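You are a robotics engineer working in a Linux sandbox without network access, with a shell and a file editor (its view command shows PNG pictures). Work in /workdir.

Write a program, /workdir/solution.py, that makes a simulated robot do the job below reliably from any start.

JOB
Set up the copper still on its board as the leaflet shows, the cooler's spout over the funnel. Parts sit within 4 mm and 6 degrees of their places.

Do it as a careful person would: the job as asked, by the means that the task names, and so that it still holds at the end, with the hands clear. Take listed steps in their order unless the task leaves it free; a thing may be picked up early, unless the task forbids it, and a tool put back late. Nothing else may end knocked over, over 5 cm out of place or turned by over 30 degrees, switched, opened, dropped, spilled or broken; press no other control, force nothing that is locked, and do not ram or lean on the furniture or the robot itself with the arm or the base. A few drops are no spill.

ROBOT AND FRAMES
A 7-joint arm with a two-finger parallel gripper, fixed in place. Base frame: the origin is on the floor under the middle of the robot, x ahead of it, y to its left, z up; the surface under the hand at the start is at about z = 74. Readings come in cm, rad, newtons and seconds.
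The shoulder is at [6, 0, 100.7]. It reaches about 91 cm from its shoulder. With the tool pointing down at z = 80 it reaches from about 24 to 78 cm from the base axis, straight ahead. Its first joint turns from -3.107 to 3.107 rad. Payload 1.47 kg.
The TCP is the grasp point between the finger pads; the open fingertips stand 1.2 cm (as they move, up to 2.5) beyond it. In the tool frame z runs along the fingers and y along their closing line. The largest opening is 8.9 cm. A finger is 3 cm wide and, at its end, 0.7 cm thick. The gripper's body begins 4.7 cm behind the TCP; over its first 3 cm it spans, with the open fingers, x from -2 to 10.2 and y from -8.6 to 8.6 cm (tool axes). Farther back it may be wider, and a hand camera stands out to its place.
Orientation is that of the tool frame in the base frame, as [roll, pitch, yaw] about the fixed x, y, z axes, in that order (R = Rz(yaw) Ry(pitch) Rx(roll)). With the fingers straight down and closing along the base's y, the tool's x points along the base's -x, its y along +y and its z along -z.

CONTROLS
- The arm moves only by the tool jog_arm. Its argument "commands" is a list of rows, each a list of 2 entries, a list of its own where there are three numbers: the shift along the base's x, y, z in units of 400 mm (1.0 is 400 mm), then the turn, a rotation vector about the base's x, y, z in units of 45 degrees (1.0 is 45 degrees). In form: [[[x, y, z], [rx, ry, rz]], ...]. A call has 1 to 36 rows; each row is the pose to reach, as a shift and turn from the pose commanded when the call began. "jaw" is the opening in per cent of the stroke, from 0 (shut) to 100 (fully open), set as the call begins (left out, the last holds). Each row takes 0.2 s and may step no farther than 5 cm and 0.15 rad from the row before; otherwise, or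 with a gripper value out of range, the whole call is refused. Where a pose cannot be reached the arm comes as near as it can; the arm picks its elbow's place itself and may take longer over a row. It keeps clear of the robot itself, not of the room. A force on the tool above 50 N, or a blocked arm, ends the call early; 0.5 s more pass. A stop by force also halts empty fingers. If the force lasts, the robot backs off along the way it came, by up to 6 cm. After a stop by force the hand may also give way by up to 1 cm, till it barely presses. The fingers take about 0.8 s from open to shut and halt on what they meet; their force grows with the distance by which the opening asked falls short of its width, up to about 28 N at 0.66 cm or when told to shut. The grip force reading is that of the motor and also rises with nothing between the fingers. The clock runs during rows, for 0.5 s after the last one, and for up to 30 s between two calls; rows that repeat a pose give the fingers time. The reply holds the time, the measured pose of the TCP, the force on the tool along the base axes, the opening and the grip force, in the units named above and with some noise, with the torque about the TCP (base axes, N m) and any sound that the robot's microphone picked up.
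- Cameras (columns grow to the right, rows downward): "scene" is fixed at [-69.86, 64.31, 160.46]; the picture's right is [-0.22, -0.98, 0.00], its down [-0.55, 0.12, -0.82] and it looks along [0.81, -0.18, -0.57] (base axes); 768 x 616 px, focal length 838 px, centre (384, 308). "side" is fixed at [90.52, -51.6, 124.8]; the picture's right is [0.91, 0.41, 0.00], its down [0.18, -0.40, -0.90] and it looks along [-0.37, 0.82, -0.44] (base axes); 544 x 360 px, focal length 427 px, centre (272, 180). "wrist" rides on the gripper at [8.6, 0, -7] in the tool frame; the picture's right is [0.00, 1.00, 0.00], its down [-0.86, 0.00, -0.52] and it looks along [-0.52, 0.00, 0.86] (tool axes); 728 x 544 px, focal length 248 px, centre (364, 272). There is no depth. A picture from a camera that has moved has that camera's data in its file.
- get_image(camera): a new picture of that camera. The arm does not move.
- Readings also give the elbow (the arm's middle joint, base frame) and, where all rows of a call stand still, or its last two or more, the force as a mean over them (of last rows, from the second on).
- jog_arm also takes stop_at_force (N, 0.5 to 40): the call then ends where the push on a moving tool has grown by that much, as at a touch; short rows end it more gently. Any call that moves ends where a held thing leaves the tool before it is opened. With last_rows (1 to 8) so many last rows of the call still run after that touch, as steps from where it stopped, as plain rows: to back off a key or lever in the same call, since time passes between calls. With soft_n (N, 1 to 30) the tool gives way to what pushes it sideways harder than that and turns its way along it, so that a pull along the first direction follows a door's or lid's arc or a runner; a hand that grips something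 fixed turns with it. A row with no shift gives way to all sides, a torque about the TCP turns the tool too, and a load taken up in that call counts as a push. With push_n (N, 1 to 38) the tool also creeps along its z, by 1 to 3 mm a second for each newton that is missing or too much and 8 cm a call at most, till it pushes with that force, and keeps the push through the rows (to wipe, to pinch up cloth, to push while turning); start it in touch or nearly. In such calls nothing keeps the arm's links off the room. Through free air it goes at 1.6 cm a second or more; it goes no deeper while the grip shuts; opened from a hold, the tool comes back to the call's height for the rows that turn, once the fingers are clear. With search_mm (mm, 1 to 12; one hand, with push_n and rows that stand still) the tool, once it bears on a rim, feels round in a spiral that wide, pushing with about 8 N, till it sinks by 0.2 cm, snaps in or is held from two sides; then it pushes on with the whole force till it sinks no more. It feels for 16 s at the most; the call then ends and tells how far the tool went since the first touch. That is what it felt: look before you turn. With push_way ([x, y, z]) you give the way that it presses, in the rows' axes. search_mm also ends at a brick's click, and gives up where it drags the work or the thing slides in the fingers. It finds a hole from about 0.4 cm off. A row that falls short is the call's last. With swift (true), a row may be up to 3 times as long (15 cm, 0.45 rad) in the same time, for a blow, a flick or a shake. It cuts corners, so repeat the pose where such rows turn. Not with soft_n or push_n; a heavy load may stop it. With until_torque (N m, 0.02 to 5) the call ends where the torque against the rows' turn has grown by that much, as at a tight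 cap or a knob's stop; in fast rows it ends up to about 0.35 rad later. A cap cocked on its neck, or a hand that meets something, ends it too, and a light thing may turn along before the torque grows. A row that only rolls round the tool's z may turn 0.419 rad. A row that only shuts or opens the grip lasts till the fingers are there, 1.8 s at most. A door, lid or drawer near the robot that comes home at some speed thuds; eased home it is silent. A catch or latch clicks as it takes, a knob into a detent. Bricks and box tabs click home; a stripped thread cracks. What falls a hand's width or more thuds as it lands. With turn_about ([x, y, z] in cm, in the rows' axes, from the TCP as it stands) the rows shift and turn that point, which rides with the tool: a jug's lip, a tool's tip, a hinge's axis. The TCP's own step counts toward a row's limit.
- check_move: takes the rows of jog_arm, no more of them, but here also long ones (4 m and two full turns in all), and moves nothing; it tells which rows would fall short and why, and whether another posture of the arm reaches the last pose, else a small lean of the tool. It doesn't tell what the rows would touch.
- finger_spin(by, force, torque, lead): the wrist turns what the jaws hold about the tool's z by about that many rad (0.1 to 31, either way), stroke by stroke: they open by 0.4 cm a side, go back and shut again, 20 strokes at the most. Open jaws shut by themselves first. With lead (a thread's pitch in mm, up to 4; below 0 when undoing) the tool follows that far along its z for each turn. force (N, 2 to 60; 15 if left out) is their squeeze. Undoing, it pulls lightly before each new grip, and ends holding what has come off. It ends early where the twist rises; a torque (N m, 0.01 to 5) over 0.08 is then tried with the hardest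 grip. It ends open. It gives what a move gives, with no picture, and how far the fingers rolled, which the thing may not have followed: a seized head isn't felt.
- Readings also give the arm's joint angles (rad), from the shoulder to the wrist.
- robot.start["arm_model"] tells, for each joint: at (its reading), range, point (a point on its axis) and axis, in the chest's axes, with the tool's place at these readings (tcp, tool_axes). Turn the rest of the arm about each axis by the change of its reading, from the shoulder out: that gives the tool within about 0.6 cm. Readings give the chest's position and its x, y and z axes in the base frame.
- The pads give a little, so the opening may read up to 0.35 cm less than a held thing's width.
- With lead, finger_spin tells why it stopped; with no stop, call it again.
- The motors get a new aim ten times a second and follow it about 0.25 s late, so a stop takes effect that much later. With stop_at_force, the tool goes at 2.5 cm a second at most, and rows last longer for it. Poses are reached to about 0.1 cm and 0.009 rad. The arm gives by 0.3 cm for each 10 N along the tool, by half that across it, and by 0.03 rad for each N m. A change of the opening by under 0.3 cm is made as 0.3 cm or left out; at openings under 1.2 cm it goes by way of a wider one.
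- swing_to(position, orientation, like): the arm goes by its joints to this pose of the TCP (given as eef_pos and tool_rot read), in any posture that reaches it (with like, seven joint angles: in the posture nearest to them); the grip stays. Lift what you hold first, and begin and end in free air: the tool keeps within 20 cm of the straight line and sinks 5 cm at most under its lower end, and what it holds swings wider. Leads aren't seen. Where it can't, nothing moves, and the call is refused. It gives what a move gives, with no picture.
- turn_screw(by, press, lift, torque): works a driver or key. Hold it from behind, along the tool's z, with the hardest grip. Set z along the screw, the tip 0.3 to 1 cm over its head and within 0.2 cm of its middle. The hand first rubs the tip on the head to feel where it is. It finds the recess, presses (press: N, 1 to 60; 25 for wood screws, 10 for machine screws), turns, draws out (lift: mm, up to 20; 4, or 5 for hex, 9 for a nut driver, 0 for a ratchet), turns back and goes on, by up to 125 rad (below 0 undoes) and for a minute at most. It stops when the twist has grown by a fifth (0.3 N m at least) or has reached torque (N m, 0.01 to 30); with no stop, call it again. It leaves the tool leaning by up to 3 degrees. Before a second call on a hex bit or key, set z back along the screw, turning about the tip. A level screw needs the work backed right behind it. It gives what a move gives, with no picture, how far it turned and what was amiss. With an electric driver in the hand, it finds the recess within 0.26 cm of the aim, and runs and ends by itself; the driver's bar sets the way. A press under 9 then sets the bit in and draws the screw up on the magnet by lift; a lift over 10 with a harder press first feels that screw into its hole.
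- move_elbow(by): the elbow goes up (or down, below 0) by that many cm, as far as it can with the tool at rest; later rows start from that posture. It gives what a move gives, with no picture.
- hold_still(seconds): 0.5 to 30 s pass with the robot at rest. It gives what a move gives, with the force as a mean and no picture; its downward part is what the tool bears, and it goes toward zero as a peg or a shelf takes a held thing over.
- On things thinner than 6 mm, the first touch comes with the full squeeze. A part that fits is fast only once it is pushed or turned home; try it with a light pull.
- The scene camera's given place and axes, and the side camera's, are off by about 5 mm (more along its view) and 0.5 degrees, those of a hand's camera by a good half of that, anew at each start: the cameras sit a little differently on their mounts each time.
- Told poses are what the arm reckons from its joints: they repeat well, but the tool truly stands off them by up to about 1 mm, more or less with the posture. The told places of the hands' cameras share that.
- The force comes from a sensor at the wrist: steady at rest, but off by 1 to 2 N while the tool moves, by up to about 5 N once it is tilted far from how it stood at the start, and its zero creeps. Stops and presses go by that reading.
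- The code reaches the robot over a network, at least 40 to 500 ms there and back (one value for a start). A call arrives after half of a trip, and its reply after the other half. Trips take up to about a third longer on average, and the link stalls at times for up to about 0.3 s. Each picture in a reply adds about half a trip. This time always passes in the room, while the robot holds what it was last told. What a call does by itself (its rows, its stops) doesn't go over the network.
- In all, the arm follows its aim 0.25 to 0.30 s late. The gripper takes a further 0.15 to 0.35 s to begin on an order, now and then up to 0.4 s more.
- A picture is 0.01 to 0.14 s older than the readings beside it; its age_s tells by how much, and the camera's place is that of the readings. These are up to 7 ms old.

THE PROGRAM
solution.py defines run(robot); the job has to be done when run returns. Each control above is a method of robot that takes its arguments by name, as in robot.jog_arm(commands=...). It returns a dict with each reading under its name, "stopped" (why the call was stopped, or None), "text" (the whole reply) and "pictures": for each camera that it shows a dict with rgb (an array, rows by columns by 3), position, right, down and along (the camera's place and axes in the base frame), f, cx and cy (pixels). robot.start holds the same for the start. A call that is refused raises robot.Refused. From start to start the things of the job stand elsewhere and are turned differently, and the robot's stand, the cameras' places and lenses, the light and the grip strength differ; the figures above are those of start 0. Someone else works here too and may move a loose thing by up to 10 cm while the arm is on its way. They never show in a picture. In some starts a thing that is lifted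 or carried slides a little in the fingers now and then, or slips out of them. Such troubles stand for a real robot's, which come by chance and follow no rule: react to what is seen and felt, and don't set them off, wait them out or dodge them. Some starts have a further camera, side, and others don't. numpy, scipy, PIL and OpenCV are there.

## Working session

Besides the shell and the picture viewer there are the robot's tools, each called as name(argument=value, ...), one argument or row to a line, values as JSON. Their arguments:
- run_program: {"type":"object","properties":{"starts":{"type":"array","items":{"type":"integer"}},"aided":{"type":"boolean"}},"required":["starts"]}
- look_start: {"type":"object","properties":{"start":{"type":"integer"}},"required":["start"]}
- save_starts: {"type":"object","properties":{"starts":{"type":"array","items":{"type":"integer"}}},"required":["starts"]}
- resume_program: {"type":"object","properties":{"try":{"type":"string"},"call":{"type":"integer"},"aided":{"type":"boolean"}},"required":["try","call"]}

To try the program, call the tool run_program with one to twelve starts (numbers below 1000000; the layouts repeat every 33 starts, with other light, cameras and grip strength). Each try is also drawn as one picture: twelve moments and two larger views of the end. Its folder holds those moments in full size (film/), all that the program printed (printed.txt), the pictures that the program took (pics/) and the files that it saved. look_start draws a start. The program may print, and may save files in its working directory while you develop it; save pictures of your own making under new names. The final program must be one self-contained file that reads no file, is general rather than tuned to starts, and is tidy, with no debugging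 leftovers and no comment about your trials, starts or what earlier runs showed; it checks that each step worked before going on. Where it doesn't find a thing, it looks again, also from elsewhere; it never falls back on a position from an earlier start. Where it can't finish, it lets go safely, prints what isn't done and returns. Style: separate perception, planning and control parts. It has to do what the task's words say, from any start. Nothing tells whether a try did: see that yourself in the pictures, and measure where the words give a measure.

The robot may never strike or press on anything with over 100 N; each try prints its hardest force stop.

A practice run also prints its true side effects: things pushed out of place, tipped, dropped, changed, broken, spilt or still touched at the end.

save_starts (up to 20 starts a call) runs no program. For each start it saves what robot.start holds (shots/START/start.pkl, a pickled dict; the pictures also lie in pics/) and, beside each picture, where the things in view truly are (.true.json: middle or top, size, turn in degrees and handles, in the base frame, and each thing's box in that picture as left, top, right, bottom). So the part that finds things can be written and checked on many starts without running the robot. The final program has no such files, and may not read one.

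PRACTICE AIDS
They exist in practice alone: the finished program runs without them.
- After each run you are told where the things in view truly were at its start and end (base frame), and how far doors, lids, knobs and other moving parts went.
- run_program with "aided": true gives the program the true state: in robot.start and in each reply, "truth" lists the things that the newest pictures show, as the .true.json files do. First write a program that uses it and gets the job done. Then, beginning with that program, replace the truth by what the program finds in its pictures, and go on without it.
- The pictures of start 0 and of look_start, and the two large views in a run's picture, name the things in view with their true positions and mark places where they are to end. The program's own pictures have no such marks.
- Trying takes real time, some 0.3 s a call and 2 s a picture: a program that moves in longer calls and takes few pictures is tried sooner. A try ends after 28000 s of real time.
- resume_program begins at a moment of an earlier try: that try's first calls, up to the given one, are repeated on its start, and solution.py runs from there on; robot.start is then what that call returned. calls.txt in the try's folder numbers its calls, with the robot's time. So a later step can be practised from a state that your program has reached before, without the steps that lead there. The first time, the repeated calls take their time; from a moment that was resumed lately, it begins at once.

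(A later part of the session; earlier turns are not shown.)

```bash
cd /workdir && cat src/b_shapes.py src/c_hand.py
```

```text
# ======================================================================================
# The parts
# ======================================================================================

E = 'edge'
LEGS = np.radians([45, 135, 225, 315])
STILL, COOLER, RECEIVER = -12.5, 7.0, 15.7  # where the three stacks stand along the board


def board_ring(along, inner, outer):
    profile = [(inner - 0.15, 1.6, None), (outer, 1.6, None), (outer, 2.2, 'brass', E), (inner, 2.2, None, E)]
    return Lathe(profile, at=(along, 0, 0), outlined=False)


def rack_hole(along, radius):
    profile = [(0, 1.5, None), (radius, 1.5, None), (radius, 1.6, None, E), (0, 1.6, None)]
    return Lathe(profile, at=(along, 0, 0), outlined=False)


SHAPES = {
    'board': Shape(
        Block((-20, -7.5, 0), (20, 7.5, 1.55), 'wood', 'top'),
        board_ring(STILL, 5.85, 6.2), board_ring(STILL, 2.75, 3.1),
        board_ring(COOLER, 4.2, 4.58), board_ring(RECEIVER, 2.75, 3.1)),
    'burner': Shape(Lathe([
        (0, 0, 'brass'), (2.5, 0, 'brass', E), (2.5, 2.5, 'brass'), (2.45, 2.75, 'brass'), (2.25, 3.05, 'brass'),
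        (1.7, 3.45, 'brass'), (1.2, 3.65, 'brass'), (1.2, 4.2, 'brass', E), (0.9, 4.2, None, E), (0.7, 3.8, None),
        (0.7, 2.5, None), (0, 2.5, None)])),
    'wick': Shape(Lathe([
        (0, 0, 'brass'), (0.6, 0, 'brass', E), (0.6, 1.4, 'brass'), (1.1, 1.4, 'brass', E), (1.1, 2.4, 'brass', E),
        (0.42, 2.6, 'cotton', E), (0.44, 3.42, 'cotton', E), (0, 3.5, None)])),
    'stand': Shape(
        Lathe([(4.88, 0, None, E), (5.6, 0, 'iron', E), (5.6, 0.6, 'iron', E), (4.88, 0.6, 'iron', E)], outlined=False),
        Lathe([(4.0, 7.2, None, E), (5.6, 7.2, 'iron', E), (5.6, 7.8, 'iron', E), (4.15, 7.8, 'iron', E),
               (4.0, 7.6, 'iron')], outlined=False),
        *[Block((4.92, -0.45, 0.6), (5.5, 0.45, 7.2), 'iron', 'upright', rot_z(a)) for a in LEGS]),
    'dish': Shape(Lathe([
        (0, 0, 'clay'), (3.9, 0, 'clay'), (3.9, 0.6, 'clay'), (5.6, 0.6, 'clay'), (5.8, 0.9, 'clay'),
        (5.8, 2.0, 'clay', E), (5.37, 2.0, 'clay', E), (4.7, 1.0, 'clay', E), (0, 1.0, None)])),
    'pot': Shape(Lathe([
        (0, 0, 'copper'), (4.2, 0, 'copper'), (5.27, 1.3, 'copper'), (5.8, 2.9, 'copper'), (5.8, 3.5, 'copper'),
        (5.6, 4.45, 'copper'), (4.6, 6.0, 'copper'), (2.9, 7.1, 'copper', E), (2.9, 8.4, 'copper', E),
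        (2.65, 8.4, 'lining', E), (2.55, 6.9, 'lining'), (0, 6.9, None)])),
    'column': Shape(Lathe([
        (1.97, 0, 'copper'), (2.3, 0, 'copper', E), (2.5, 0.3, 'copper'), (2.5, 1.1, 'copper'),
        (2.9, 1.15, 'copper', E), (2.9, 5.8, 'copper', E), (2.65, 5.8, 'lining', E), (2.55, 1.65, 'lining'),
        (1.97, 1.65, 'lining')])),
    'basket': Shape(Lathe([
        (0, 0, 'steel'), (2.45, 0, 'steel', E), (2.45, 2.65, 'lavender', E), (0.3, 2.65, 'steel'), (0.3, 4.55, 'steel'),
        (0.7, 4.6, 'steel', E), (0.7, 5.8, 'steel', E), (0.5, 6.0, 'steel', E), (0, 6.0, None)])),
    'helmet': Shape(Lathe([
        (0, 0, 'copper'), (2.35, 0, 'copper', E), (2.5, 0.3, 'copper'), (2.5, 1.1, 'copper'), (2.88, 1.1, 'copper'),
        (2.88, 1.65, 'copper'), (3.42, 2.5, 'copper'), (3.6, 3.25, 'copper'), (3.37, 4.1, 'copper'),
        (2.55, 5.05, 'copper'), (1.15, 5.9, 'copper', E), (1.15, 7.4, 'copper', E), (0.9, 7.4, 'lining', E),
        (0.72, 7.0, 'lining'), (0.72, 5.45, 'lining'), (0, 5.45, None)])),
    'flask': Shape(Lathe([
        (0, 0, 'glass'), (2.3, 0, 'glass'), (2.5, 0.3, 'glass'), (2.52, 0.8, 'lavender', E), (2.52, 2.2, 'glass', E),
        (2.5, 2.4, 'glass'), (2.4, 2.8, 'glass'), (2.1, 3.3, 'glass'), (1.6, 3.85, 'glass'), (1.2, 4.3, 'glass'),
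        (1.2, 5.6, 'glass', E), (0.9, 5.6, 'glass', E), (0.9, 4.3, 'glass'), (0, 4.3, None)])),
    'funnel': Shape(Lathe([
        (0.4, 0, 'white'), (0.82, 0, 'white', E), (0.82, 1.5, None), (1.2, 1.5, 'white'), (2.2, 3.0, 'white', E),
        (2.2, 3.8, 'white', E), (1.88, 3.8, 'white', E), (1.88, 3.2, 'white'), (0.45, 1.55, None)])),
    'pedestal': Shape(Lathe([
        (0, 0, 'beech'), (4.0, 0, 'beech', E), (4.0, 1.0, 'beech', E), (2.4, 1.8, 'beech'), (2.1, 2.2, 'beech'),
        (2.1, 7.0, 'beech'), (2.5, 7.4, 'beech'), (4.0, 8.1, 'beech', E), (4.0, 9.2, 'beech', E),
        (3.22, 9.2, 'beech', E), (2.92, 8.5, 'beech'), (0, 8.5, None)])),
    'bucket': Shape(
        Lathe([(0, 0, 'copper'), (2.8, 0, 'copper'), (2.8, 0.6, 'copper'), (3.96, 0.68, 'copper', E),
               (4.6, 8.6, 'copper', E), (4.28, 8.6, 'lining', E), (3.65, 1.0, 'lining'), (0, 1.0, None)]),
        Tube([(4.1, 0, 2.2), (8.2, 0, 2.15), (8.8, 0, 1.5), (8.75, 0, 0.5)], 0.35, 'brass')),
    'coil': Shape(
        Lathe([(0, 0, 'copper'), (3.55, 0, 'copper', E), (3.55, 0.4, 'copper', E), (0, 0.4, None)], outlined=False),
        Lathe([(2.25, 0.5, None), (3.0, 0.5, 'copper'), (3.0, 6.3, 'copper'), (2.25, 6.3, 'copper')], outlined=False),
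        Lathe([(0, 6.3, None), (0.5, 6.3, 'copper'), (0.5, 9.2, None), (1.15, 9.7, 'brass', E),
               (1.15, 11.6, 'brass', E), (0.9, 11.6, 'brass', E), (0.72, 11.2, None), (0.72, 9.8, None),
               (0, 9.8, None)])),
    'pipe': Shape(
        Tube([(-8.7, 0, 8.87), (-3.5, 0, 10.6), (4.2, 0, 8.92), (8.7, 0, 6.45), (9.73, 0, 4.5), (9.75, 0, 1.7)],
             0.6, 'copper'),
        Lathe([(0, 5.8, None), (0.6, 5.8, None), (0.6, 7.0, None), (1.15, 7.0, 'brass'), (1.15, 7.3, 'brass', E),
               (1.0, 7.3, 'brass'), (1.0, 10.6, 'brass', E), (0.55, 10.6, None, E), (0.5, 9.0, None), (0, 9.0, None)],
              at=(-9.75, 0, 0)),
        Lathe([(0, 0, None), (0.6, 0, None), (0.6, 1.2, None), (1.15, 1.2, 'brass', E), (1.15, 1.65, 'brass', E),
               (0, 1.65, None)], at=(9.75, 0, 0), outlined=False)),
    'thermometer': Shape(Lathe([
        (0, 0, 'steel'), (0.38, 0, 'steel'), (0.38, 1.6, 'steel'), (0.75, 1.6, 'steel'), (0.75, 2.4, 'steel'),
        (1.6, 2.4, 'steel', E), (1.6, 3.5, 'steel', E), (1.42, 3.53, 'white', E), (0, 3.53, None)])),
    'cradle': Shape(
        Block((-8.1, -1.6, -0.4), (8.3, 1.6, 0.4), 'oak', 'top'), Block((-11.4, -1.6, -0.4), (-8.1, 1.6, 7.0), 'oak'),
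        Block((8.3, -1.6, -0.4), (11.5, 1.6, 1.2), 'oak', 'top')),
    'rack': Shape(
        Block((-7.5, -2, 0), (7.5, 2, 1.6), 'oak', 'top'), rack_hole(-5, 0.7), rack_hole(0, 0.42), rack_hole(5, 0.9)),
    'leaflet': Shape(Block((-21.1, 0, -0.2), (21.1, 30.0, 0.1), 'paper', 'top', rot_x(np.radians(60.5)))),
}

# All that tells a seated wick from the bare burner, and a seated coil from the empty bucket.
WICK_TIP = Shape(Lathe([(0, 2.6, None), (0.42, 2.6, 'cotton'), (0.44, 3.42, 'cotton'), (0, 3.5, None)]))
COIL_SOCKET = Shape(SHAPES['coil'].solids[-1])
NARROW_TOPS = ('basket', 'helmet', 'coil')  # these topple when upside down

# Mean and spread of log(red / green), log(blue / green) and log(brightness), less those of the bench.
COLOURS = {
    'bench': ((0.0, 0.0, -0.1), (0.035, 0.035, 0.3)),
    'beech': ((0.25, -0.45, 0.38), (0.07, 0.08, 0.35)),
    'brass': ((0.25, -0.65, -0.4), (0.13, 0.28, 0.55)),
    'deep brass': ((0.5, -1.25, -1.05), (0.1, 0.27, 0.35)),
    'glinting brass': ((0.04, -0.22, 0.78), (0.05, 0.1, 0.22)),
    'clay': ((0.49, -0.37, 0.15), (0.07, 0.08, 0.3)),
    'copper': ((0.54, -0.45, -0.7), (0.2, 0.27, 0.55)),
    'cotton': ((0.08, -0.16, 0.35), (0.045, 0.08, 0.3)),
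    'glass': ((-0.07, 0.1, -0.4), (0.08, 0.08, 0.35)),
    'iron': ((0.04, -0.01, -0.8), (0.05, 0.05, 0.28)),
    'lavender': ((0.13, 0.29, 0.0), (0.06, 0.1, 0.45)),
    'lining': ((0.28, -0.17, -0.95), (0.17, 0.14, 0.45)),
    'oak': ((0.4, -0.38, -0.15), (0.06, 0.09, 0.38)),
    'paper': ((0.04, -0.07, 0.7), (0.07, 0.09, 0.3)),
    'steel': ((0.0, 0.0, -0.3), (0.06, 0.06, 0.6)),
    'white': ((0.03, -0.05, 0.62), (0.06, 0.08, 0.35)),
    'wood': ((0.43, -0.37, -0.5), (0.07, 0.11, 0.3)),
}

SPINS = 24
TILTS = tuple(np.radians([0, 10, -10, 20, -20, 30, -30, 38, -38, 45, -45, 52, -52, 60, -60, 68, -68, 78, -78,
                          90, -90, 105, -105, 120, -120, 135, -135, 150, -150, 165, 180]))
PLACE_TOLERANCE = 0.4
TURN_TOLERANCE = np.radians(4.5)


@dataclass
class Grip:
    """Where a part is held: the pads, `width` apart along the y of `axes`, bear along the line `band`.

    `fold` tells how many turns about its axis leave the part the same, `spins` at how many it can be
    taken. The hand may turn about the closing line by `tilts` and lean sideways by `rolls`, and the
    band may lie up to `offset` from the pads' middle. In a `pinch` the fingers hold a wall, from which
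    the part may `sag`. With `deeper`, they go on by up to that much, until they touch.
    """
    width: float
    band: tuple
    fold: int = SPINS
    spins: int = SPINS
    axes: np.ndarray = field(default_factory=lambda: np.eye(3))
    tilts: tuple = TILTS
    rolls: tuple = (0,)
    roll_axis: tuple = (1, 0, 0)
    offset: float = 0.0
    pinch: bool = False
    sag: float = 0.0
    deeper: float = 0.0


def across(radius, low, high, **more):
    """A grip across a round stretch of a part."""
    return Grip(2 * radius, ((0, 0, low), (0, 0, high)), offset=1.0, **more)


def on_wall(width, low, high, roll, **more):
    """A pinch of a wall, between two of its (radius, height) points."""
    return Grip(width, ((0, *low), (0, *high)), rolls=(roll,), pinch=True, **more)


def in_bend(start, end):
    """A grip on the pipe between two of its (x, z) points, with the fingers closing in the plane of its bend."""
    ends = np.insert([start, end], 1, 0.0, axis=1)
    along = unit(ends[1] - ends[0])
    axes = np.c_[(0, 1, 0), np.cross(along, (0, 1, 0)), along]
    return Grip(1.2, tuple(ends @ axes), fold=1, spins=1, axes=axes, offset=1.0, deeper=0.3)


@dataclass(eq=False)
class Step:
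    """One step of the leaflet: `part` is lowered by `entry` into its place on `base`.

    `place` is given in the board's frame. `play` is how far the part can be off its base's axis.
    `spares` are further grips, for a part that has fallen over. A step with a `spot` sets the part
    aside there instead. `shunned` are tool poses in which the hand has been blocked.
    """
    part: str
    base: str
    place: tuple
    entry: float
    grip: Grip
    play: float = 0.0
    spares: tuple = ()
    spot: np.ndarray = None
    shunned: tuple = ()

    @property
    def rise(self):
        """How high over its place the part is lined up."""
        return self.entry + 2.0

    @property
    def bases(self):
        return () if self.spot is not None else (self.base, 'coil') if self.part == 'pipe' else (self.base,)

    @property
    def socketed(self):
        """Whether the part has to find its way into something: its seat, or the pipe's cradle."""
        return self.spot is None or (self.part == 'pipe' and not is_tipped(self.spot))

    def aside(self, spot):
        return replace(self, entry=1.5, spot=spot)


AT_LEGS = {'fold': 4, 'spins': 4, 'axes': rot_z(LEGS[0])}
STEPS = [
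    Step('burner', 'board', (STILL, 0, 1.6), 0.6, across(2.5, 0.3, 2.5)),
    Step('wick', 'burner', (STILL, 0, 4.4), 1.4, across(1.1, 1.4, 2.4), spares=(across(0.6, 0, 1.3),)),
    Step('stand', 'board', (STILL, 0, 1.6), 6.3, on_wall(1.9, (4.65, 7.2), (4.65, 7.8), -0.045, **AT_LEGS),
         spares=(Grip(0.9, ((5.2, 0, 2.5), (5.2, 0, 5.3)), offset=1.0, **AT_LEGS),)),
    Step('dish', 'stand', (STILL, 0, 8.8), 0.6, on_wall(1.15, (5.1, 0.88), (5.62, 1.9), -0.47, sag=0.13, deeper=0.5)),
    Step('pot', 'dish', (STILL, 0, 9.8), 1.0, across(2.95, 7.1, 8.4), play=0.2),
    Step('column', 'pot', (STILL, 0, 17.0), 1.1, across(2.9, 1.2, 5.8)),
    Step('basket', 'column', (STILL, 0, 18.6), 4.2, across(0.7, 4.6, 5.8), spares=(across(2.45, 0.2, 2.5),)),
    Step('helmet', 'column', (STILL, 0, 21.6), 3.0, across(1.15, 5.9, 7.4), spares=(across(3.6, 2.8, 3.7),)),
    Step('flask', 'board', (RECEIVER, 0, 1.6), 0.6, across(1.2, 4.3, 5.6), spares=(across(2.52, 0.5, 2.3),)),
    Step('funnel', 'flask', (RECEIVER, 0, 5.7), 1.5, across(2.2, 3.0, 3.8), spares=(across(0.82, 0, 1.5),)),
    Step('pedestal', 'board', (COOLER, 0, 1.6), 0.6, across(4.0, 8.1, 9.2), spares=(across(2.1, 3.0, 6.2),)),
    Step('bucket', 'pedestal', (COOLER, 0, 10.2), 0.6, on_wall(0.7, (4.2, 6.0), (4.4, 8.6), -0.08, fold=1),
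         spares=(across(4.08, 0.8, 2.2, fold=1),)),
    Step('coil', 'bucket', (COOLER, 0, 11.3), 7.6, across(1.15, 9.7, 11.6), spares=(across(3.0, 2.5, 6.0),)),
    Step('pipe', 'helmet', ((STILL + COOLER) / 2, 0, 21.7), 1.2,
         Grip(1.2, ((-2.6, 0, 10.4), (1.4, 0, 9.53)), fold=1, spins=1,
              rolls=tuple(np.radians([0, 15, -15, 30, -30, 45, -45])), roll_axis=(0.977, 0, -0.213)),
         spares=(in_bend((1.4, 9.53), (-2.6, 10.4)), in_bend((-7.4, 9.3), (-4.2, 10.37)),
                 in_bend((8.0, 6.83), (4.9, 8.54)))),
    Step('thermometer', 'pipe', (STILL, 0, 30.75), 1.6, across(1.6, 2.4, 3.5), spares=(across(0.38, 0, 1.6),)),
]
STEP_OF = {step.part: step for step in STEPS}


def has_yaw(name):
    return name not in STEP_OF or STEP_OF[name].grip.fold < SPINS


def rests_of(name):
    """The poses in which a part can lie on a level top when it is not upright."""
    points = SHAPES[name].skin(0.25)[0]
    leans = np.radians(np.arange(-180 * has_yaw(name), 182, 2))
    ups = np.c_[0 * leans, np.sin(leans), np.cos(leans)]
    heights = -(points @ ups.T).min(0)
    found, barred = [], [0, np.pi] if name in NARROW_TOPS else [0]
    for shift in (0, -0.4, 0.4):
        weight_height = heights + ups @ (points.mean(0) + shift * UP)
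        for index in np.flatnonzero(maximum_filter(-weight_height, 9, mode='mirror') == -weight_height):
            if all(abs(wrap(leans[index] - other)) > 0.2 for other in [*barred, *leans[found]]):
                found.append(index)
    nearby = np.array([rot_of([x, y, 0]) for x, y in grid(*[steps(0.14 * (name == 'pipe'), 0.01)] * 2)])
    options = [nearby @ rot_x(leans[index]) for index in found]
    return [laid(name, min(near, key=lambda turn: ((points.mean(0) - points) @ turn[2]).max())) for near in options]


def laid(name, rotation):
    """The pose of a part that is turned like this and touches a level top."""
    return pose(-(SHAPES[name].skin(0.25)[0] @ rotation[2]).min() * UP, rotation)


def seat_of(step, things):
    """Where a part has to go, given where the things under it truly are."""
    if step.spot is not None:
        return step.spot
    seat = things['board'] @ pose(step.place)
    if step.part == 'pipe':
        head, foot = apply(things['helmet'], [0, 0, 7.4]), apply(things['coil'], [0, 0, 11.6])
        return pose(np.r_[(head + foot)[:2] / 2, seat[2, 3]], rot_z(heading(foot - head)))
    if step.base != 'board':
        socket = apply(things[step.base], np.subtract(step.place, STEP_OF[step.base].place))
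        off = (socket - seat[:3, 3])[:2]
        seat[:2, 3] += unit(off) * max(0.0, np.linalg.norm(off) - step.play)
    return seat


def misfit(step, things):
    """How far a part is from its place, as a share of what is allowed."""
    if any(name not in things for name in (step.part, 'board', *step.bases)):
        return np.inf
    error = inverse(seat_of(step, things)) @ things[step.part]
    turn = abs(yaw_of(error)) if step.grip.fold == 1 else 0.0
    return max(np.linalg.norm(error[:3, 3]) / PLACE_TOLERANCE, max(lean_of(error), turn) / TURN_TOLERANCE)


def is_over_seat(part, frame, things, within):
    return np.linalg.norm(frame[:2, 3] - apply(things['board'], STEP_OF[part].place)[:2]) < within


def has_seat(step, things):
    """Whether all that bears a part is about in its place."""
    return 'board' in things and all(base == 'board' or misfit(STEP_OF[base], things) < 3 for base in step.bases)


def steps_left(things, lenient=()):
    """The steps whose parts are not in place, or rest on parts that are not."""
    left = []
    for step in STEPS:
        if misfit(step, things) > 1 + (step.part in lenient) or any(other.part in step.bases for other in left):
            left.append(step)
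    return left


# ======================================================================================
# The robot
# ======================================================================================

FULL_OPENING = 8.88
PAD_HALF_WIDTH = 1.5
PAD_LENGTH = 3.6
LINK_LENGTH = 5.5
LINK_PIVOT = np.array([3.5, -9.1])
DOWN = np.diag([1.0, -1.0, -1.0])

SHOULDER = np.array([6.0, 0.0, 100.7])
LINKS = np.array([[0, 0, 0], [0, 0, 0], [0, 0, 29.3], [5.25, 0, 0], [-7.75, 0, 34.25], [0, 0, 0], [-7.6, 0, 9.7]])
FLANGE_TO_TCP = 15.0
JOINT_LOW = np.array([-2.95, -1.9, -2.9, 0.56, -2.9, -1.55, -2.95])
JOINT_HIGH = np.array([2.95, 1.95, 2.9, 3.1, 2.9, 3.0, 2.95])
MOST_TWIST = np.array([1.4, 2.0])
MAST = np.array([-10.0, 17.0])
MAST_RADIUS = 2.3


def link_angle(opening):
    """How far from the tool's z the links stand on which the fingers swing."""
    return float(np.arcsin((opening / 2 - 0.9) / LINK_LENGTH))


def fingertip(opening):
    """How far beyond the TCP the fingers end."""
    return LINK_LENGTH * np.cos(link_angle(opening)) - 3.0


def prism(half_width, outline):
    """The corners of a plate whose outline is given in the tool's y and z."""
    return np.array([(x, y, z) for x in (-half_width, half_width) for y, z in outline])


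def finger_outlines(opening):
    """One finger and its links, as seen along the tool's x."""
    y, z, angle = opening / 2, fingertip(opening), link_angle(opening)
    knuckle = [LINK_PIVOT + radius * np.array([np.sin(angle + bulge), np.cos(angle + bulge)])
               for radius, bulge in ((5.6, 0.465), (4.4, 0.65))]
    return ([(y, z), (y + 0.7, z), (y + 1.25, z - PAD_LENGTH), (y, z - PAD_LENGTH)],
            [(y - 0.1, z - PAD_LENGTH), (y + 1.7, z - 3.7), *knuckle, (4.2, -9.5), (1.0, -7.0),
             (max(y - 1.2, 0), z - 4.8)])


def finger_solids(opening):
    """Both fingers and their links, each solid as a set of corners."""
    return [prism(PAD_HALF_WIDTH, outline) * [1, side, 1] for side in (-1, 1) for outline in finger_outlines(opening)]


def on_both_sides(outline, spacing, xs):
    points = [(x, y, z) for x in xs for y, z in along_outline(outline, spacing)]
    return np.vstack([points, np.multiply(points, [1, -1, 1])])


def pad_points(opening):
    """Points on the surface of the fingers' ends, in the tool frame."""
    return on_both_sides(finger_outlines(opening)[0], 0.95, (-1.5, -0.5, 0.5, 1.5))


def link_points(opening):
    return on_both_sides(finger_outlines(opening)[1], 1.6, (-1.5, 0, 1.5))


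def finger_points(opening):
    return np.vstack([pad_points(opening), link_points(opening)])


def box_points(low, high, spacing=1.6):
    points = grid(*[np.linspace(a, b, int(np.ceil((b - a) / spacing)) + 1) for a, b in zip(low, high)])
    return points[(np.isclose(points, low) | np.isclose(points, high)).any(1)]


BODY_POINTS = np.vstack([
    box_points((-2.6, -5.1, -10), (2.6, 5.1, -4.7), 1.8), box_points((-5.7, -2, -12), (-3, 2, -8), 2.0),
    box_points((7.5, -1.5, -10), (10.9, 1.5, -5.8), 1.7), box_points((4, -1.5, -13), (8, 1.5, -10), 3.0)])


def forward(joints):
    """For rows of joint angles: the tool's pose, and a point on and the axis of each joint."""
    rotation = np.tile(np.eye(3), (len(joints), 1, 1))
    place = np.tile(SHOULDER, (len(joints), 1))
    points, axes = [], []
    for index, link in enumerate(LINKS):
        place = place + rotation @ link
        a, b, about = (2, 0, 1) if index % 2 else (0, 1, 2)
        cos, sin = np.cos(joints[:, index, None]), np.sin(joints[:, index, None])
        first, second = rotation[:, :, a].copy(), rotation[:, :, b].copy()
        rotation[:, :, a], rotation[:, :, b] = cos * first + sin * second, cos * second - sin * first
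        points.append(place)
        axes.append(rotation[:, :, about].copy())
    tools = poses(place + FLANGE_TO_TCP * rotation[:, :, 2], rotation * [-1, -1, 1])
    return tools, np.stack(points, 1), np.stack(axes, 1)


def arm_spheres(joints):
    """Spheres that enclose the arm behind the gripper: their middles for each row, and their radii."""
    _, points, axes = forward(joints)
    elbow, wrist, flange = points[:, 3], points[:, 5], points[:, 6]
    spheres = [(flange + along * axes[:, 6], 4.6) for along in (3, -1, -5, -9)]
    spheres += [(wrist + aside * axes[:, 5], 5.2) for aside in (-4.5, 0, 4.5)]
    spheres += [(wrist - back * axes[:, 4] + aside * axes[:, 5], 5.0) for back in (6, 12) for aside in (-3, 3)]
    spheres += [(wrist - back * axes[:, 4], 5.2) for back in (17, 22, 27)]
    spheres += [(elbow + aside * axes[:, 3], 7.2) for aside in (-5.5, 0)]
    spheres += [((elbow + wrist - 27 * axes[:, 4]) / 2, 7.0), ((elbow + 2 * points[:, 2] + SHOULDER) / 4, 7.5)]
    return np.stack([s[0] for s in spheres], 1), np.array([s[1] for s in spheres])


def solve_joints(tools, joints, rounds, ease=np.ones(7)):
    """Moves rows of joint angles toward the tool poses by least squares; also tells which got there."""
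    low, high = np.minimum(JOINT_LOW, joints), np.maximum(JOINT_HIGH, joints)
    for remaining in range(rounds, -1, -1):
        now, points, axes = forward(joints)
        turn = vector_of(tools[:, :3, :3] @ now[:, :3, :3].swapaxes(1, 2))
        error = np.c_[(tools[:, :3, 3] - now[:, :3, 3]) / 30, turn]
        reached = np.linalg.norm(error, axis=1) < 0.003
        if reached.all() or not remaining:
            return joints, reached
        motion = np.concatenate([np.cross(axes, now[:, None, :3, 3] - points) / 30, axes], 2) * ease[:, None]
        damped = motion.swapaxes(1, 2) @ motion + 0.002 * np.eye(6)
        step = (motion @ np.linalg.solve(damped, error[..., None]))[..., 0] * ease
        joints = np.clip(joints + step / np.maximum(1, np.abs(step).max(1, keepdims=True) / 0.4), low, high)


def usual_joints(tools):
    """Joint angles for the tool poses with the elbow up; also tells which poses are in reach."""
    offset = tools[:, :3, 3] - 12 * tools[:, :3, 2] - SHOULDER
    joints = np.tile([0, 0.3, 0, 1.6, 0, 1.1, 0], (len(tools), 1))
    joints[:, 0] = np.arctan2(offset[:, 1], offset[:, 0])
    rest = forward(joints)[0][:, :3, :3].swapaxes(1, 2) @ tools[:, :3, :3]
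    joints[:, 6] = np.arctan2(rest[:, 1, 0] - rest[:, 0, 1], rest[:, 0, 0] + rest[:, 1, 1])
    return solve_joints(tools, np.clip(joints, JOINT_LOW, JOINT_HIGH), 24, np.array([1, 1, 0.25, 1, 1, 1, 1]))


def joints_along(tools, start):
    """The joint angles with which the arm follows a path; None where it cannot, or would twist itself up."""
    track = [np.asarray(start, float)[None]]
    limits = np.maximum(MOST_TWIST, np.abs(track[0][0, [2, 4]]) + 0.1)
    for tool in tools[1:]:
        bent = np.where(np.arange(7) == 3, np.maximum(track[-1], JOINT_LOW), track[-1])
        joints, reached = solve_joints(tool[None], bent, 12)
        if not reached[0] or np.abs(joints - track[-1]).max() > 0.5 or (np.abs(joints[0, [2, 4]]) > limits).any():
            return None
        track.append(joints)
    return np.vstack(track)


def to_polar(tool):
    """A tool pose as seen from the shoulder: bearing, distance, height, twist and two angles of lean."""
    offset = tool[:3, 3] - SHOULDER
    attitude = rot_z(-heading(offset)) @ tool[:3, :3] @ DOWN
    lean = rotation_between(UP, attitude[:, 2])
    twist = yaw_of(lean.T @ attitude)
    return np.r_[heading(offset), np.hypot(*offset[:2]), tool[2, 3], twist, (rot_z(-twist) @ vector_of(lean))[:2]]


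def from_polar(polar):
    bearing, distance, height, twist, *lean = polar
    place = np.r_[SHOULDER[:2] + distance * np.array([np.cos(bearing), np.sin(bearing)]), height]
    return pose(place, rot_z(bearing + twist) @ rot_of([*lean, 0]) @ DOWN)
```

```bash
cd /workdir && cat src/f_plan.py
```

```text
# ======================================================================================
# Planning
# ======================================================================================

MOST_SLANT = np.radians(80)
STAND_OFF = 7.0
LIFT = 3.0
ROUTE_MARGIN = 2.5
ROUTE_BANDS = ((0, 95), (30, 76), (30, 66), (30, 56), (30, 46), (42, 95), (42, 66), (52, 95), (52, 66))
LEAST_GAP = 0.28
FREE_HEIGHT = BENCH + 17


def gaps(things, points, horizon=3.0):
    """For each point, the distance to the bench or the nearest thing, up to `horizon`."""
    flat = points.reshape(-1, 3)
    nearest = np.minimum(flat[:, 2] - BENCH, horizon)
    low, high = flat.min(0) - horizon, flat.max(0) + horizon
    for name, frame in things.items():
        shape = SHAPES[name]
        middle = apply(frame, shape.middle)
        if np.linalg.norm(middle - np.clip(middle, low, high)) < shape.size:
            near = np.flatnonzero(((flat - middle) ** 2).sum(1) < (shape.size + horizon) ** 2)
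            nearest[near] = np.minimum(nearest[near], shape.distance(apply(inverse(frame), flat[near])))
    return nearest.reshape(points.shape[:-1])


def finger_gap(things, tools, opening):
    return gaps(things, apply_each(tools, pad_points(opening)), 1.2).min(-1)


def arm_gap(things, joints):
    """For each posture, how far the arm is from the things and from the mast behind its shoulder."""
    spheres, radii = arm_spheres(joints)
    mast = np.linalg.norm(spheres[..., :2] - MAST, axis=-1) - MAST_RADIUS
    return (np.minimum(gaps(things, spheres, 11.0), mast) - radii).min(1)


def robot_gap(things, tools, joints, opening, load=None):
    """For each pose, how far the hand, the arm and the load (points in the tool frame) are from everything."""
    points = finger_points(opening) if load is None else np.vstack([finger_points(opening), load])
    return np.min([gaps(things, apply_each(tools, points)).min(1),
                   gaps(things, apply_each(tools, BODY_POINTS), 3.4).min(1) - 0.3, arm_gap(things, joints)], axis=0)


def backed_off(tools, by):
    return shifted(tools, -by * tools[..., :3, 2])


def separation(a, b):
    """The distance and the angle between two poses."""
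    return np.linalg.norm(a[:3, 3] - b[:3, 3]), np.linalg.norm(vector_of(b[:3, :3] @ a[:3, :3].T))


class Line:
    """A straight move of the tool."""

    def __init__(self, start, end):
        self.start, self.end = start, end

    def at(self, share):
        turn = vector_of(self.end[:3, :3] @ self.start[:3, :3].T)
        place = self.start[:3, 3] * (1 - share) + self.end[:3, 3] * share
        return pose(place, rot_of(turn * share) @ self.start[:3, :3])

    def count(self, step, turn):
        """How many steps of at most this length and this turn the move takes."""
        marks = [self.at(share) for share in np.linspace(0, 1, 7)]
        parts = np.array([separation(a, b) for a, b in zip(marks, marks[1:])])
        return max(1, int(np.ceil(6 * (parts / [step, turn]).max())))

    def sampled(self, step=2.0, turn=0.12):
        return np.array([self.at(share) for share in np.linspace(0, 1, self.count(step, turn) + 1)])


class Sweep(Line):
    """A move that goes round the shoulder and keeps an upright load upright."""

    def __init__(self, start, end):
        super().__init__(start, end)
        self.polars = np.array([to_polar(start), to_polar(end)])

    def at(self, share):
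        return from_polar([1 - share, share] @ self.polars)


def plan_line(things, start, end, joints, opening, least=LEAST_GAP / 2):
    """The joint angles at the end of a straight move, or None if the move is not free."""
    tools = Line(start, end).sampled(1.2)
    track = joints_along(tools, joints)
    if track is None or robot_gap(things, tools, track, opening).min() < least:
        return None
    return track[-1]


def within_reach(start, end, joints):
    """The last pose on a straight move to which the arm can follow it."""
    marks = (Line(start, end).at(share) for share in np.linspace(1, 0.1, 10))
    return next((mark for mark in marks if joints_along(Line(start, mark).sampled(), joints) is not None), start)


def route_options(start, end, lowest):
    """Ways from one pose to another, the shortest first: up, across and down."""
    ends = np.array([to_polar(start), to_polar(end)])
    options = []
    for height in np.arange(max(ends[:, 2].min(), lowest), 126, 3.0):
        for near, far in ROUTE_BANDS:
            if 95 > far > ends[:, 1].max() or 30 < near < ends[:, 1].min():
                continue
            vias = [np.r_[p[0], np.clip(p[1], near, far), max(p[2], height), p[3:]] for p in ends]
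            marks = [start, from_polar(vias[0]), from_polar(vias[1]), end]
            length = sum(separation(a, b)[0] for a, b in zip(marks, marks[1:]))
            options.append((length + 0.2 * height, marks))
    for _, marks in sorted(options, key=lambda option: option[0]):
        yield [Sweep(a, b) for a, b in zip(marks, marks[1:]) if max(separation(a, b)) > 0.01]


def plan_route(things, start, end, joints, opening, load=None, lowest=0.0):
    """Free sweeps between two poses and the joint angles after them, or None."""
    ends = np.array([start, end])
    hand = np.vstack([finger_points(opening), BODY_POINTS] + ([] if load is None else [load]))
    end_gaps = robot_gap(things, ends, np.array([joints, usual_joints(ends[1:])[0][0]]), opening, load)
    if max(separation(start, end)) <= 0.01:
        return [], joints
    for legs in route_options(start, end, lowest):
        tools = np.vstack([leg.sampled() for leg in legs])
        away = np.linalg.norm(tools[:, None, :2, 3] - ends[:, :2, 3], axis=2)
        needed = np.minimum((end_gaps - 0.4 * np.abs(end_gaps) + 0.25 * away).min(1), ROUTE_MARGIN)
        if (gaps(things, apply_each(tools, hand)).min(1) < needed).any():
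            continue
        track = joints_along(tools, joints)
        if track is not None and (robot_gap(things, tools, track, opening, load) >= needed).all():
            return legs, track[-1]
    return None


def plan_straightening(things, tool, joints, opening, load=None):
    """Postures, short free ways apart, that bring the elbow up while the tool stays where it is."""
    postures = [joints]
    least = min(robot_gap(things, tool[None], joints[None], opening, load)[0] - 0.5, 1.5)
    while abs(postures[-1][2]) > 0.15 and least > 0.4:
        guess = postures[-1] - np.clip(postures[-1], -0.25, 0.25) * (np.arange(7) == 2)
        posture, reached = solve_joints(tool[None], guess[None], 16, np.arange(7) != 2)
        track = np.linspace(postures[-1], posture[0], 5)
        if (not reached[0] or np.abs(track[-1] - track[0]).max() > 0.7 or abs(track[-1, 4]) > max(1.3, abs(track[0, 4]))
                or robot_gap(things, forward(track)[0], track, opening, load).min() < least):
            break
        postures.append(posture[0])
    return postures[1:]


def plan_unwinding(things, goal, joints, opening, load=None):
    """Postures on the joints' straight way to the usual posture at a pose; none if that way is not free."""
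    track = np.linspace(joints, usual_joints(goal[None])[0][0], 41)
    return track[4::4] if robot_gap(things, forward(track)[0], track, opening, load).min() > ROUTE_MARGIN else []


def open_width(grip, spare):
    return min(grip.width + 2 * spare, FULL_OPENING)


def attitudes(grip, ends, turns):
    """The tool's possible orientations on a part that goes between two poses, each with a cost, the best first."""
    downs = [-(frame @ turns)[:, 2, :3] for frame in ends]
    found = []
    for tilt in grip.tilts:
        for roll in grip.rolls:
            for flip in (0, np.pi) if grip.fold < SPINS or grip.pinch else (0,):
                rotation = rot_of(np.multiply(grip.roll_axis, roll)) @ rot_y(-tilt) @ DOWN @ rot_z(flip)
                slants = [np.arccos(np.clip((down @ grip.axes @ rotation[:, 2]).max(), -1, 1)) for down in downs]
                cost = (abs(tilt) * (2.2 if grip.pinch else 1.2) + max(0.0, -rotation[2, 0])
                        + 1.5 * abs(roll - grip.rolls[0]))
                if max(slants) < MOST_SLANT:
                    found.append((0.8 * np.hypot(*slants) if any(map(is_tipped, ends)) else cost, rotation))
    return sorted(found, key=lambda attitude: attitude[0])


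def grasps_at(step, rotation):
    """The tool poses on a part that have this orientation, with a cost for a poor hold, the best first."""
    grip, tip = step.grip, fingertip(step.grip.width)
    band = np.linspace(*grip.band, 16)
    spots = grid(steps(grip.offset, 0.5), np.arange(0.1, 2.3, 0.15))
    grasps = poses(band.mean(0) - np.c_[spots[:, 0], 0 * spots[:, 0], tip - spots[:, 1]] @ rotation.T, rotation)
    sinks = np.arange(0, 2.01, 0.1)
    local = ((band - sinks[:, None, None] * UP)[None] - grasps[:, None, None, :3, 3]) @ rotation
    borne = (np.abs(local[..., 0]) < PAD_HALF_WIDTH - 0.1) & (local[..., 2] < tip - 0.1) & (local[..., 2] > tip - 3.0)
    length = borne[:, 0].mean(1) * np.linalg.norm(band[-1] - band[0])
    depth = borne.any(2).mean(1)
    cost = 1.5 * np.maximum(0, 1 - length / 1.2) + 1.5 * (1 - depth) + 0.15 * np.abs(spots[:, 0]) + 0.02 * spots[:, 1]
    free = length > 0.3
    fingers = finger_points(grip.width)
    hand = np.vstack([fingers + np.sign(fingers) * [0, 0.6 if grip.pinch else 0.2, 0],
                      finger_points(open_width(grip, 0.9)), BODY_POINTS])
    grasps = pose(rotation=grip.axes) @ grasps
    free &= SHAPES[step.part].distance(apply_each(grasps, hand)).min(1) > 0.13
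    order = [index for index in np.argsort(cost) if free[index]]
    return grasps[order], cost[order]


def posture_costs(things, tools, rise, grip):
    """For each tool pose: how awkward it is to get there, to rise and to back off; infinite where it cannot."""
    marks = np.vstack([tools, backed_off(tools, STAND_OFF), shifted(tools, rise * UP)])
    joints, reached = usual_joints(marks)
    cost = (0.12 * np.abs(joints[:, 6]) + 0.25 * np.abs(joints[:, 4]) + 0.6 * np.maximum(0, np.abs(joints[:, 6]) - 2.0)
            + 2.0 * np.maximum(0, 0.85 + 3 * grip.sag - joints[:, 3]) + 2.0 * np.maximum(0, joints[:, 3] - 2.9))
    reached &= np.abs([to_polar(tool)[3] for tool in marks]) < 2.9
    gap = np.minimum(gaps(things, apply_each(marks, BODY_POINTS)).min(1) - 0.3, arm_gap(things, joints))
    gap = np.minimum(gap, gaps(things, apply_each(marks, link_points(open_width(grip, 0.5)))).min(1) + 0.7)
    cost += 0.5 * np.maximum(0, 2.0 - gap)
    return np.where(reached & (gap > 0.3), cost, np.inf).reshape(3, -1).max(0)


def crowding_costs(things, tools, grip):
    """A cost for fingers that come close to other things; infinite where they would touch."""
    gap = np.minimum(finger_gap(things, tools, grip.width), finger_gap(things, tools, open_width(grip, 0.5)))
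    room = finger_gap(things, tools, open_width(grip, 0.9))
    return np.where(gap > LEAST_GAP, 0.25 * (2.4 - gap - room) + 2.0 * np.maximum(0, 0.45 - gap), np.inf)


def shunning_costs(tools, shunned):
    """A cost for tool poses like those in which the hand was blocked, whichever way round it was."""
    costs = np.zeros(len(tools))
    for other in shunned:
        alike = np.abs(tools[:, :3, 1] @ other[:3, 1]) * (tools[:, :3, 2] @ other[:3, 2])
        costs += 10 * np.maximum(0, alike - 0.8) * (np.linalg.norm(tools[:, :3, 3] - other[:3, 3], axis=1) < 3)
    return costs


@dataclass
class Transfer:
    """How a part is moved: the tool's poses where it is taken and where it is let go."""
    step: Step
    pick: np.ndarray
    place: np.ndarray
    grasp: np.ndarray
    opening: float = 0.0
    route: list = None

    @property
    def goal(self):
        return self.place @ inverse(self.grasp)

    def regrasp(self, grasp):
        self.place, self.grasp = self.goal @ grasp, grasp


def lift_of(step, things):
    """How far the part is raised straight up when it is taken."""
    return STEP_OF[step.part].rise if is_over_seat(step.part, things[step.part], things, 4) else LIFT


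def transfer_options(step, things):
    """Pairs of a way to take the part and a way to set it down, the best first."""
    grip, others = step.grip, without(things, step.part)
    ends = ((things[step.part], lift_of(step, things)), (seat_of(step, things), step.rise))
    turns = poses(np.zeros((grip.spins, 3)), [rot_z(a) for a in 2 * np.pi * np.arange(grip.spins) / grip.spins])
    index = np.arange(grip.spins)
    matching = np.where((index[:, None] - index) * grip.fold % grip.spins == 0, 0, np.inf)
    options = []
    for base_cost, rotation in attitudes(grip, [frame for frame, _ in ends], turns):
        while options and options[0][0] < base_cost + 1.0:
            yield options.pop(0)[1]
        grasps, hold_costs = grasps_at(step, rotation)
        if not len(grasps):
            continue
        sides = []
        for frame, height in ends:
            tools = frame @ turns @ grasps[:, None]
            costs = posture_costs(others, tools[0], height, grip) + shunning_costs(tools[0], step.shunned)
            costs = np.tile(costs, (len(grasps), 1))
            usable = np.isfinite(costs[0])
            if not usable.any():
                break
            costs[:, usable] += crowding_costs(others, tools[:, usable], grip)
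            sides.append((tools, costs))
        else:
            (picks, pick_costs), (places, place_costs) = sides
            total = base_cost + hold_costs[:, None, None] + pick_costs[:, :, None] + place_costs[:, None] + matching
            for _ in range(6):
                g, i, j = np.unravel_index(np.argmin(total), total.shape)
                if np.isfinite(total[g, i, j]):
                    options.append((total[g, i, j], Transfer(step, picks[g, i], places[g, j], turns[i] @ grasps[g])))
                    total[:, i] += 0.3
                    total[:, :, j] += 0.3
                    total[:, i, j] = np.inf
            options.sort(key=lambda option: option[0])
    yield from (option[1] for option in options)


def load_points(part, grasp):
    return apply(inverse(grasp), SHAPES[part].skin(1.3)[0])


def widest_opening(things, tool, grip):
    """As wide an opening as the things around the fingers leave room for."""
    tools = np.array([backed_off(tool, by) for by in (0, 1.5, 3)])
    widths = [open_width(grip, spare) for spare in ((0.45,) if grip.deeper else (1.2, 0.9, 0.7, 0.5))]
    room = [min(gaps(things, apply_each(tools, finger_points(width))).min(), 0.6) for width in widths]
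    return next(width for width, gap in zip(widths, room) if gap >= max(room) - 0.1)


def can_set_down(transfer, things, tool, joints):
    """Whether the held part can be carried from this pose to its place, and let go there."""
    step = transfer.step
    hover = shifted(transfer.place, step.rise * UP)
    way = plan_route(things, tool, hover, joints, step.grip.width, load_points(step.part, transfer.grasp))
    at = way if way is None else plan_line(things, hover, transfer.place, way[1], step.grip.width)
    clear = backed_off(transfer.place, STAND_OFF)
    return at is not None and plan_line(things, transfer.place, clear, at, open_width(step.grip, 0.5)) is not None


def plan_transfer(step, things, tool, joints, tries=40):
    """The best transfer of which every move is free, or None."""
    others = without(things, step.part)
    for transfer, _ in zip(transfer_options(step, things), range(tries)):
        transfer.opening = widest_opening(others, transfer.pick, step.grip)
        ready, lifted = backed_off(transfer.pick, STAND_OFF), shifted(transfer.pick, lift_of(step, things) * UP)
        way = plan_route(things, tool, ready, joints, transfer.opening, lowest=FREE_HEIGHT)
        if way is None:
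            continue
        transfer.route, at = way
        at = plan_line(others, ready, transfer.pick, at, transfer.opening)
        at = at if at is None else plan_line(others, transfer.pick, lifted, at, step.grip.width)
        if at is not None and can_set_down(transfer, others, lifted, at):
            return transfer
    return None


def built_before(step, things):
    """Where the things will be when it is this step's turn."""
    earlier = STEPS[:STEPS.index(STEP_OF[step.part])]
    return {**things, **{other.part: things['board'] @ pose(other.place) for other in earlier}}


def first_of(options):
    return next(filter(None, options), None)


def free_spots(part, things, bench, near, tipped=False):
    """Poses on the bench with room for a part round them, the handiest first; the pipe stands only in its cradle."""
    if part == 'pipe' and not tipped:
        return [things['cradle']] if 'cradle' in things else []
    size = min(SHAPES[part].size, 8.0)
    places = grid(*[middle + steps(64, 2.0) for middle in SHOULDER[:2]], [BENCH])
    distance = np.linalg.norm(places[:, :2] - SHOULDER[:2], axis=1)
    places = places[(distance > 32) & (distance < 62) & (depth_in(bench, places) > 0.7 * size)]
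    taken = np.vstack([apply(frame, SHAPES[name].skin(2.0)[0]) for name, frame in things.items()])
    room = np.array([np.linalg.norm(taken[:, :2] - place[:2], axis=1).min() for place in places]) - size
    places, room = places[room > 1.5], room[room > 1.5]
    merit = np.minimum(room, 8) - 0.1 * np.linalg.norm(places[:, :2] - near[:2], axis=1)
    return [pose(places[index]) for index in best_apart(places, merit, 3, 12)]


def aside_poses(part, things, bench, rest):
    """Poses on free spots for a part that rests like this; if it lies, with its top not away from the robot."""
    shape, tipped = SHAPES[part], is_tipped(rest)
    others = without(things, part, *['cradle'] * (part == 'pipe' and not tipped))
    for spot in free_spots(part, things, bench, things[part][:3, 3], tipped):
        if tipped:
            yaws = heading(SHOULDER - spot[:3, 3]) - heading(rest[:3, 2]) + np.array([0, 0.8, -0.8, 1.5, -1.5])
        else:
            yaws = np.arange(6 if part == 'bucket' else 1) * np.pi / 3
        for yaw in yaws:
            goal = pose(rotation=rot_z(yaw)) @ rest
            goal = spot @ shifted(goal, -apply(goal, shape.middle) * [1, 1, 0] * tipped)
            if gaps(others, apply(goal, shape.skin(1.0)[0]) + 1.2 * UP).min() > 0.8:
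                yield goal


def plan_aside(holders, things, bench, tool, joints, helps, rest=np.eye(4)):
    """A transfer that sets a part aside so that `helps` holds for the things afterwards, or None.

    `holders` are the part's step with each of the grips that may be used.
    """
    part = holders[0].part
    transfers = (first_of(plan_transfer(holder.aside(goal), things, tool, joints, 12) for holder in holders)
                 for goal in aside_poses(part, things, bench, rest))
    return first_of(transfer for transfer in islice(filter(None, transfers), 4)
                    if helps({**things, part: transfer.goal}))


def poised_over(part, things):
    """A tool pose high over a part, and its joint angles."""
    tool = from_polar([heading(things[part][:3, 3] - SHOULDER), 40, BENCH + 42, 0, 0, 0])
    return tool, usual_joints(tool[None])[0][0]


def can_do(step, things):
    """Whether a step could be done with the things standing like this."""
    return plan_transfer(step, things, *poised_over(step.part, things), 20) is not None


def holders_of(step, things):
    """The step with each grip by which the fingers can get at its part, narrowed to the tilts at which they can."""
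    frame, holders = things[step.part], []
    for grip in (step.grip, *step.spares * is_tipped(frame)):
        tilts = [tilt for tilt in grip.tilts
                 if first_of(transfer_options(replace(step, grip=replace(grip, tilts=[tilt])).aside(frame), things))]
        holders += [replace(step, grip=replace(grip, tilts=tilts))] * bool(tilts)
    return holders


def ways_to_rest(part, frame):
    """The rests in which a part that now has this pose may be set aside, the most upright first."""
    as_it_lies = [laid(part, frame[:3, :3])] * (has_yaw(part) and is_tipped(frame))
    others = sorted(rests_of(part), key=lean_of) + [laid(part, rot_x(np.pi / 2))]
    return [np.eye(4)] + as_it_lies + others * (part != 'pipe')


def plan_progress(step, things, bench, tool, joints, leeway=0.4):
    """The transfer that does a step; else the first of a few that set the part aside, to be taken anew.

    The first may leave it leaning more than now by `leeway`; each further one has to bring it nearer to upright.
    """
    transfer, lean = plan_transfer(step, things, tool, joints), lean_of(things[step.part])
    holders = holders_of(step, things) if transfer is None and lean + leeway > 0 else []
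    if not holders:
        return transfer

    def helps(later):
        return plan_progress(step, later, bench, *poised_over(step.part, later), -0.15) is not None

    spares = [holder for holder in holders if holder.grip.band is not step.grip.band]
    rests = [rest for rest in ways_to_rest(step.part, things[step.part])
             if lean - 2.2 < lean_of(rest) < min(lean + leeway, 2.6)]
    return (first_of(plan_transfer(spare, things, tool, joints) for spare in spares)
            or first_of(plan_aside(holders, things, bench, tool, joints, helps, rest) for rest in rests))


def plan_next(step, things, bench, tool, joints):
    """A transfer that brings a step nearer, if need be by clearing a neighbour away; or None."""
    transfer = plan_progress(step, things, bench, tool, joints)
    place = things[step.part][:3, 3]
    loose = {other.part: np.linalg.norm(things[other.part][:3, 3] - place) - SHAPES[other.part].size
             for other in steps_left(things) if other.part != step.part and other.part in things}
    near = [name for name in sorted(loose, key=loose.get) if loose[name] < 12][:4]
    for group in [[name] for name in near] + [near[:count] for count in range(2, len(near) + 1)]:
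        def helps(later):
            return plan_progress(step, without(later, *group[1:]), bench, *poised_over(step.part, later)) is not None

        if transfer is None and helps(without(things, group[0])):
            transfer = plan_aside([STEP_OF[group[0]]], things, bench, tool, joints, helps)
    return transfer


def plan_early(step, things, bench, tool, joints):
    """A transfer that fetches a part now if the still, as it grows, would bar the way to it; else None."""
    def in_reach(now):
        return can_do(step, built_before(step, now))

    far = np.linalg.norm(things[step.part][:2, 3] - SHOULDER[:2]) > 60
    return plan_aside([step], things, bench, tool, joints, in_reach) if far and not in_reach(things) else None


def plan_set_down(transfer, things, bench, tool, joints):
    """A transfer that leaves the part in the hand on a free spot, or None."""
    step, grasp = transfer.step, transfer.grasp
    for spot in free_spots(step.part, things, bench, tool[:3, 3]):
        yaws = [0] if step.part == 'pipe' else steps(np.pi, np.pi / 8)
        goals = np.array([turned(spot, rot_z(yaw), spot[:3, 3]) for yaw in yaws])
        costs = posture_costs(things, goals @ grasp, LIFT, step.grip) + crowding_costs(things, goals @ grasp, step.grip)
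        for index in np.argsort(costs)[:3]:
            option = Transfer(step.aside(goals[index]), transfer.pick, goals[index] @ grasp, grasp)
            if np.isfinite(costs[index]) and can_set_down(option, things, tool, joints):
                return option
    return None


def view_at(bearing, distance, height, twist, lean):
    """A polar pose in which the hand leans only about its closing line."""
    return np.array([bearing, distance, height, twist, 0, lean])


def survey_views(bearing, side):
    """Polar poses from which the camera sees the whole bench, round the board's bearing."""
    rows = [(-0.6, 57, 104, 0, -0.55), (0, 57, 104, 0, -0.55), (0.6, 57, 104, 0, -0.55), (0.65, 35, 102, 0, -0.4),
            (0, 33, 102, 0, -0.4), (-0.65, 35, 102, 0, -0.4), (0, 48, 97, -1.9, -0.1), (0, 48, 97, 1.9, -0.1)]
    return [view_at(bearing + side * offset, distance, height, side * twist, lean)
            for offset, distance, height, twist, lean in rows]


def other_views(bearing):
    """Polar poses that look at the bench from elsewhere and from nearer."""
    inner = ((-1.1, 0), (-0.65, 1.2), (-0.2, -1.2), (0.2, 1.2), (0.65, -1.2), (1.1, 0))
    return ([view_at(bearing + offset, 34, 95, twist, -0.3) for offset, twist in inner]
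            + [view_at(bearing + offset, 62, 102, 0, -0.5) for offset in (1.0, 0.3, -0.3, -1.0)])


def views_of(place, height=19.0):
    """Polar poses that look at one place from three sides."""
    bearing, distance = heading(place - SHOULDER), np.linalg.norm(place[:2] - SHOULDER[:2])
    top = place[2] + height
    if distance > 64:
        far = min((distance - 64) / 24, 1.0)
        return [view_at(bearing + side * 0.16, 65 + 8 * far, top + 1, -side * 0.6, -0.38 - 0.22 * far)
                for side in (0, 1, -1)]
    return [view_at(bearing, max(distance + 2, 31), top, twist, -0.35) for twist in (0, 1.5, -1.5)]


def plan_view(things, view, tool, joints, opening, load=None):
    """A way to a polar pose, or to the nearest free one above it or farther out; None if there is none."""
    shifts = grid(np.arange(0, 25, 3.0), np.arange(0, 13, 3.0)).tolist()
    for rise, out in sorted(shifts, key=lambda shift: shift[0] + 1.4 * shift[1]):
        goal = from_polar(view + [0, out, rise, 0, 0, 0.025 * out * np.cos(view[3])])
        posture, reached = usual_joints(goal[None])
        if reached[0] and robot_gap(things, goal[None], posture, opening, load)[0] > 2.9:
            way = plan_route(things, tool, goal, joints, opening, load, FREE_HEIGHT)
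            if way is not None:
                return way[0]
    return None
```

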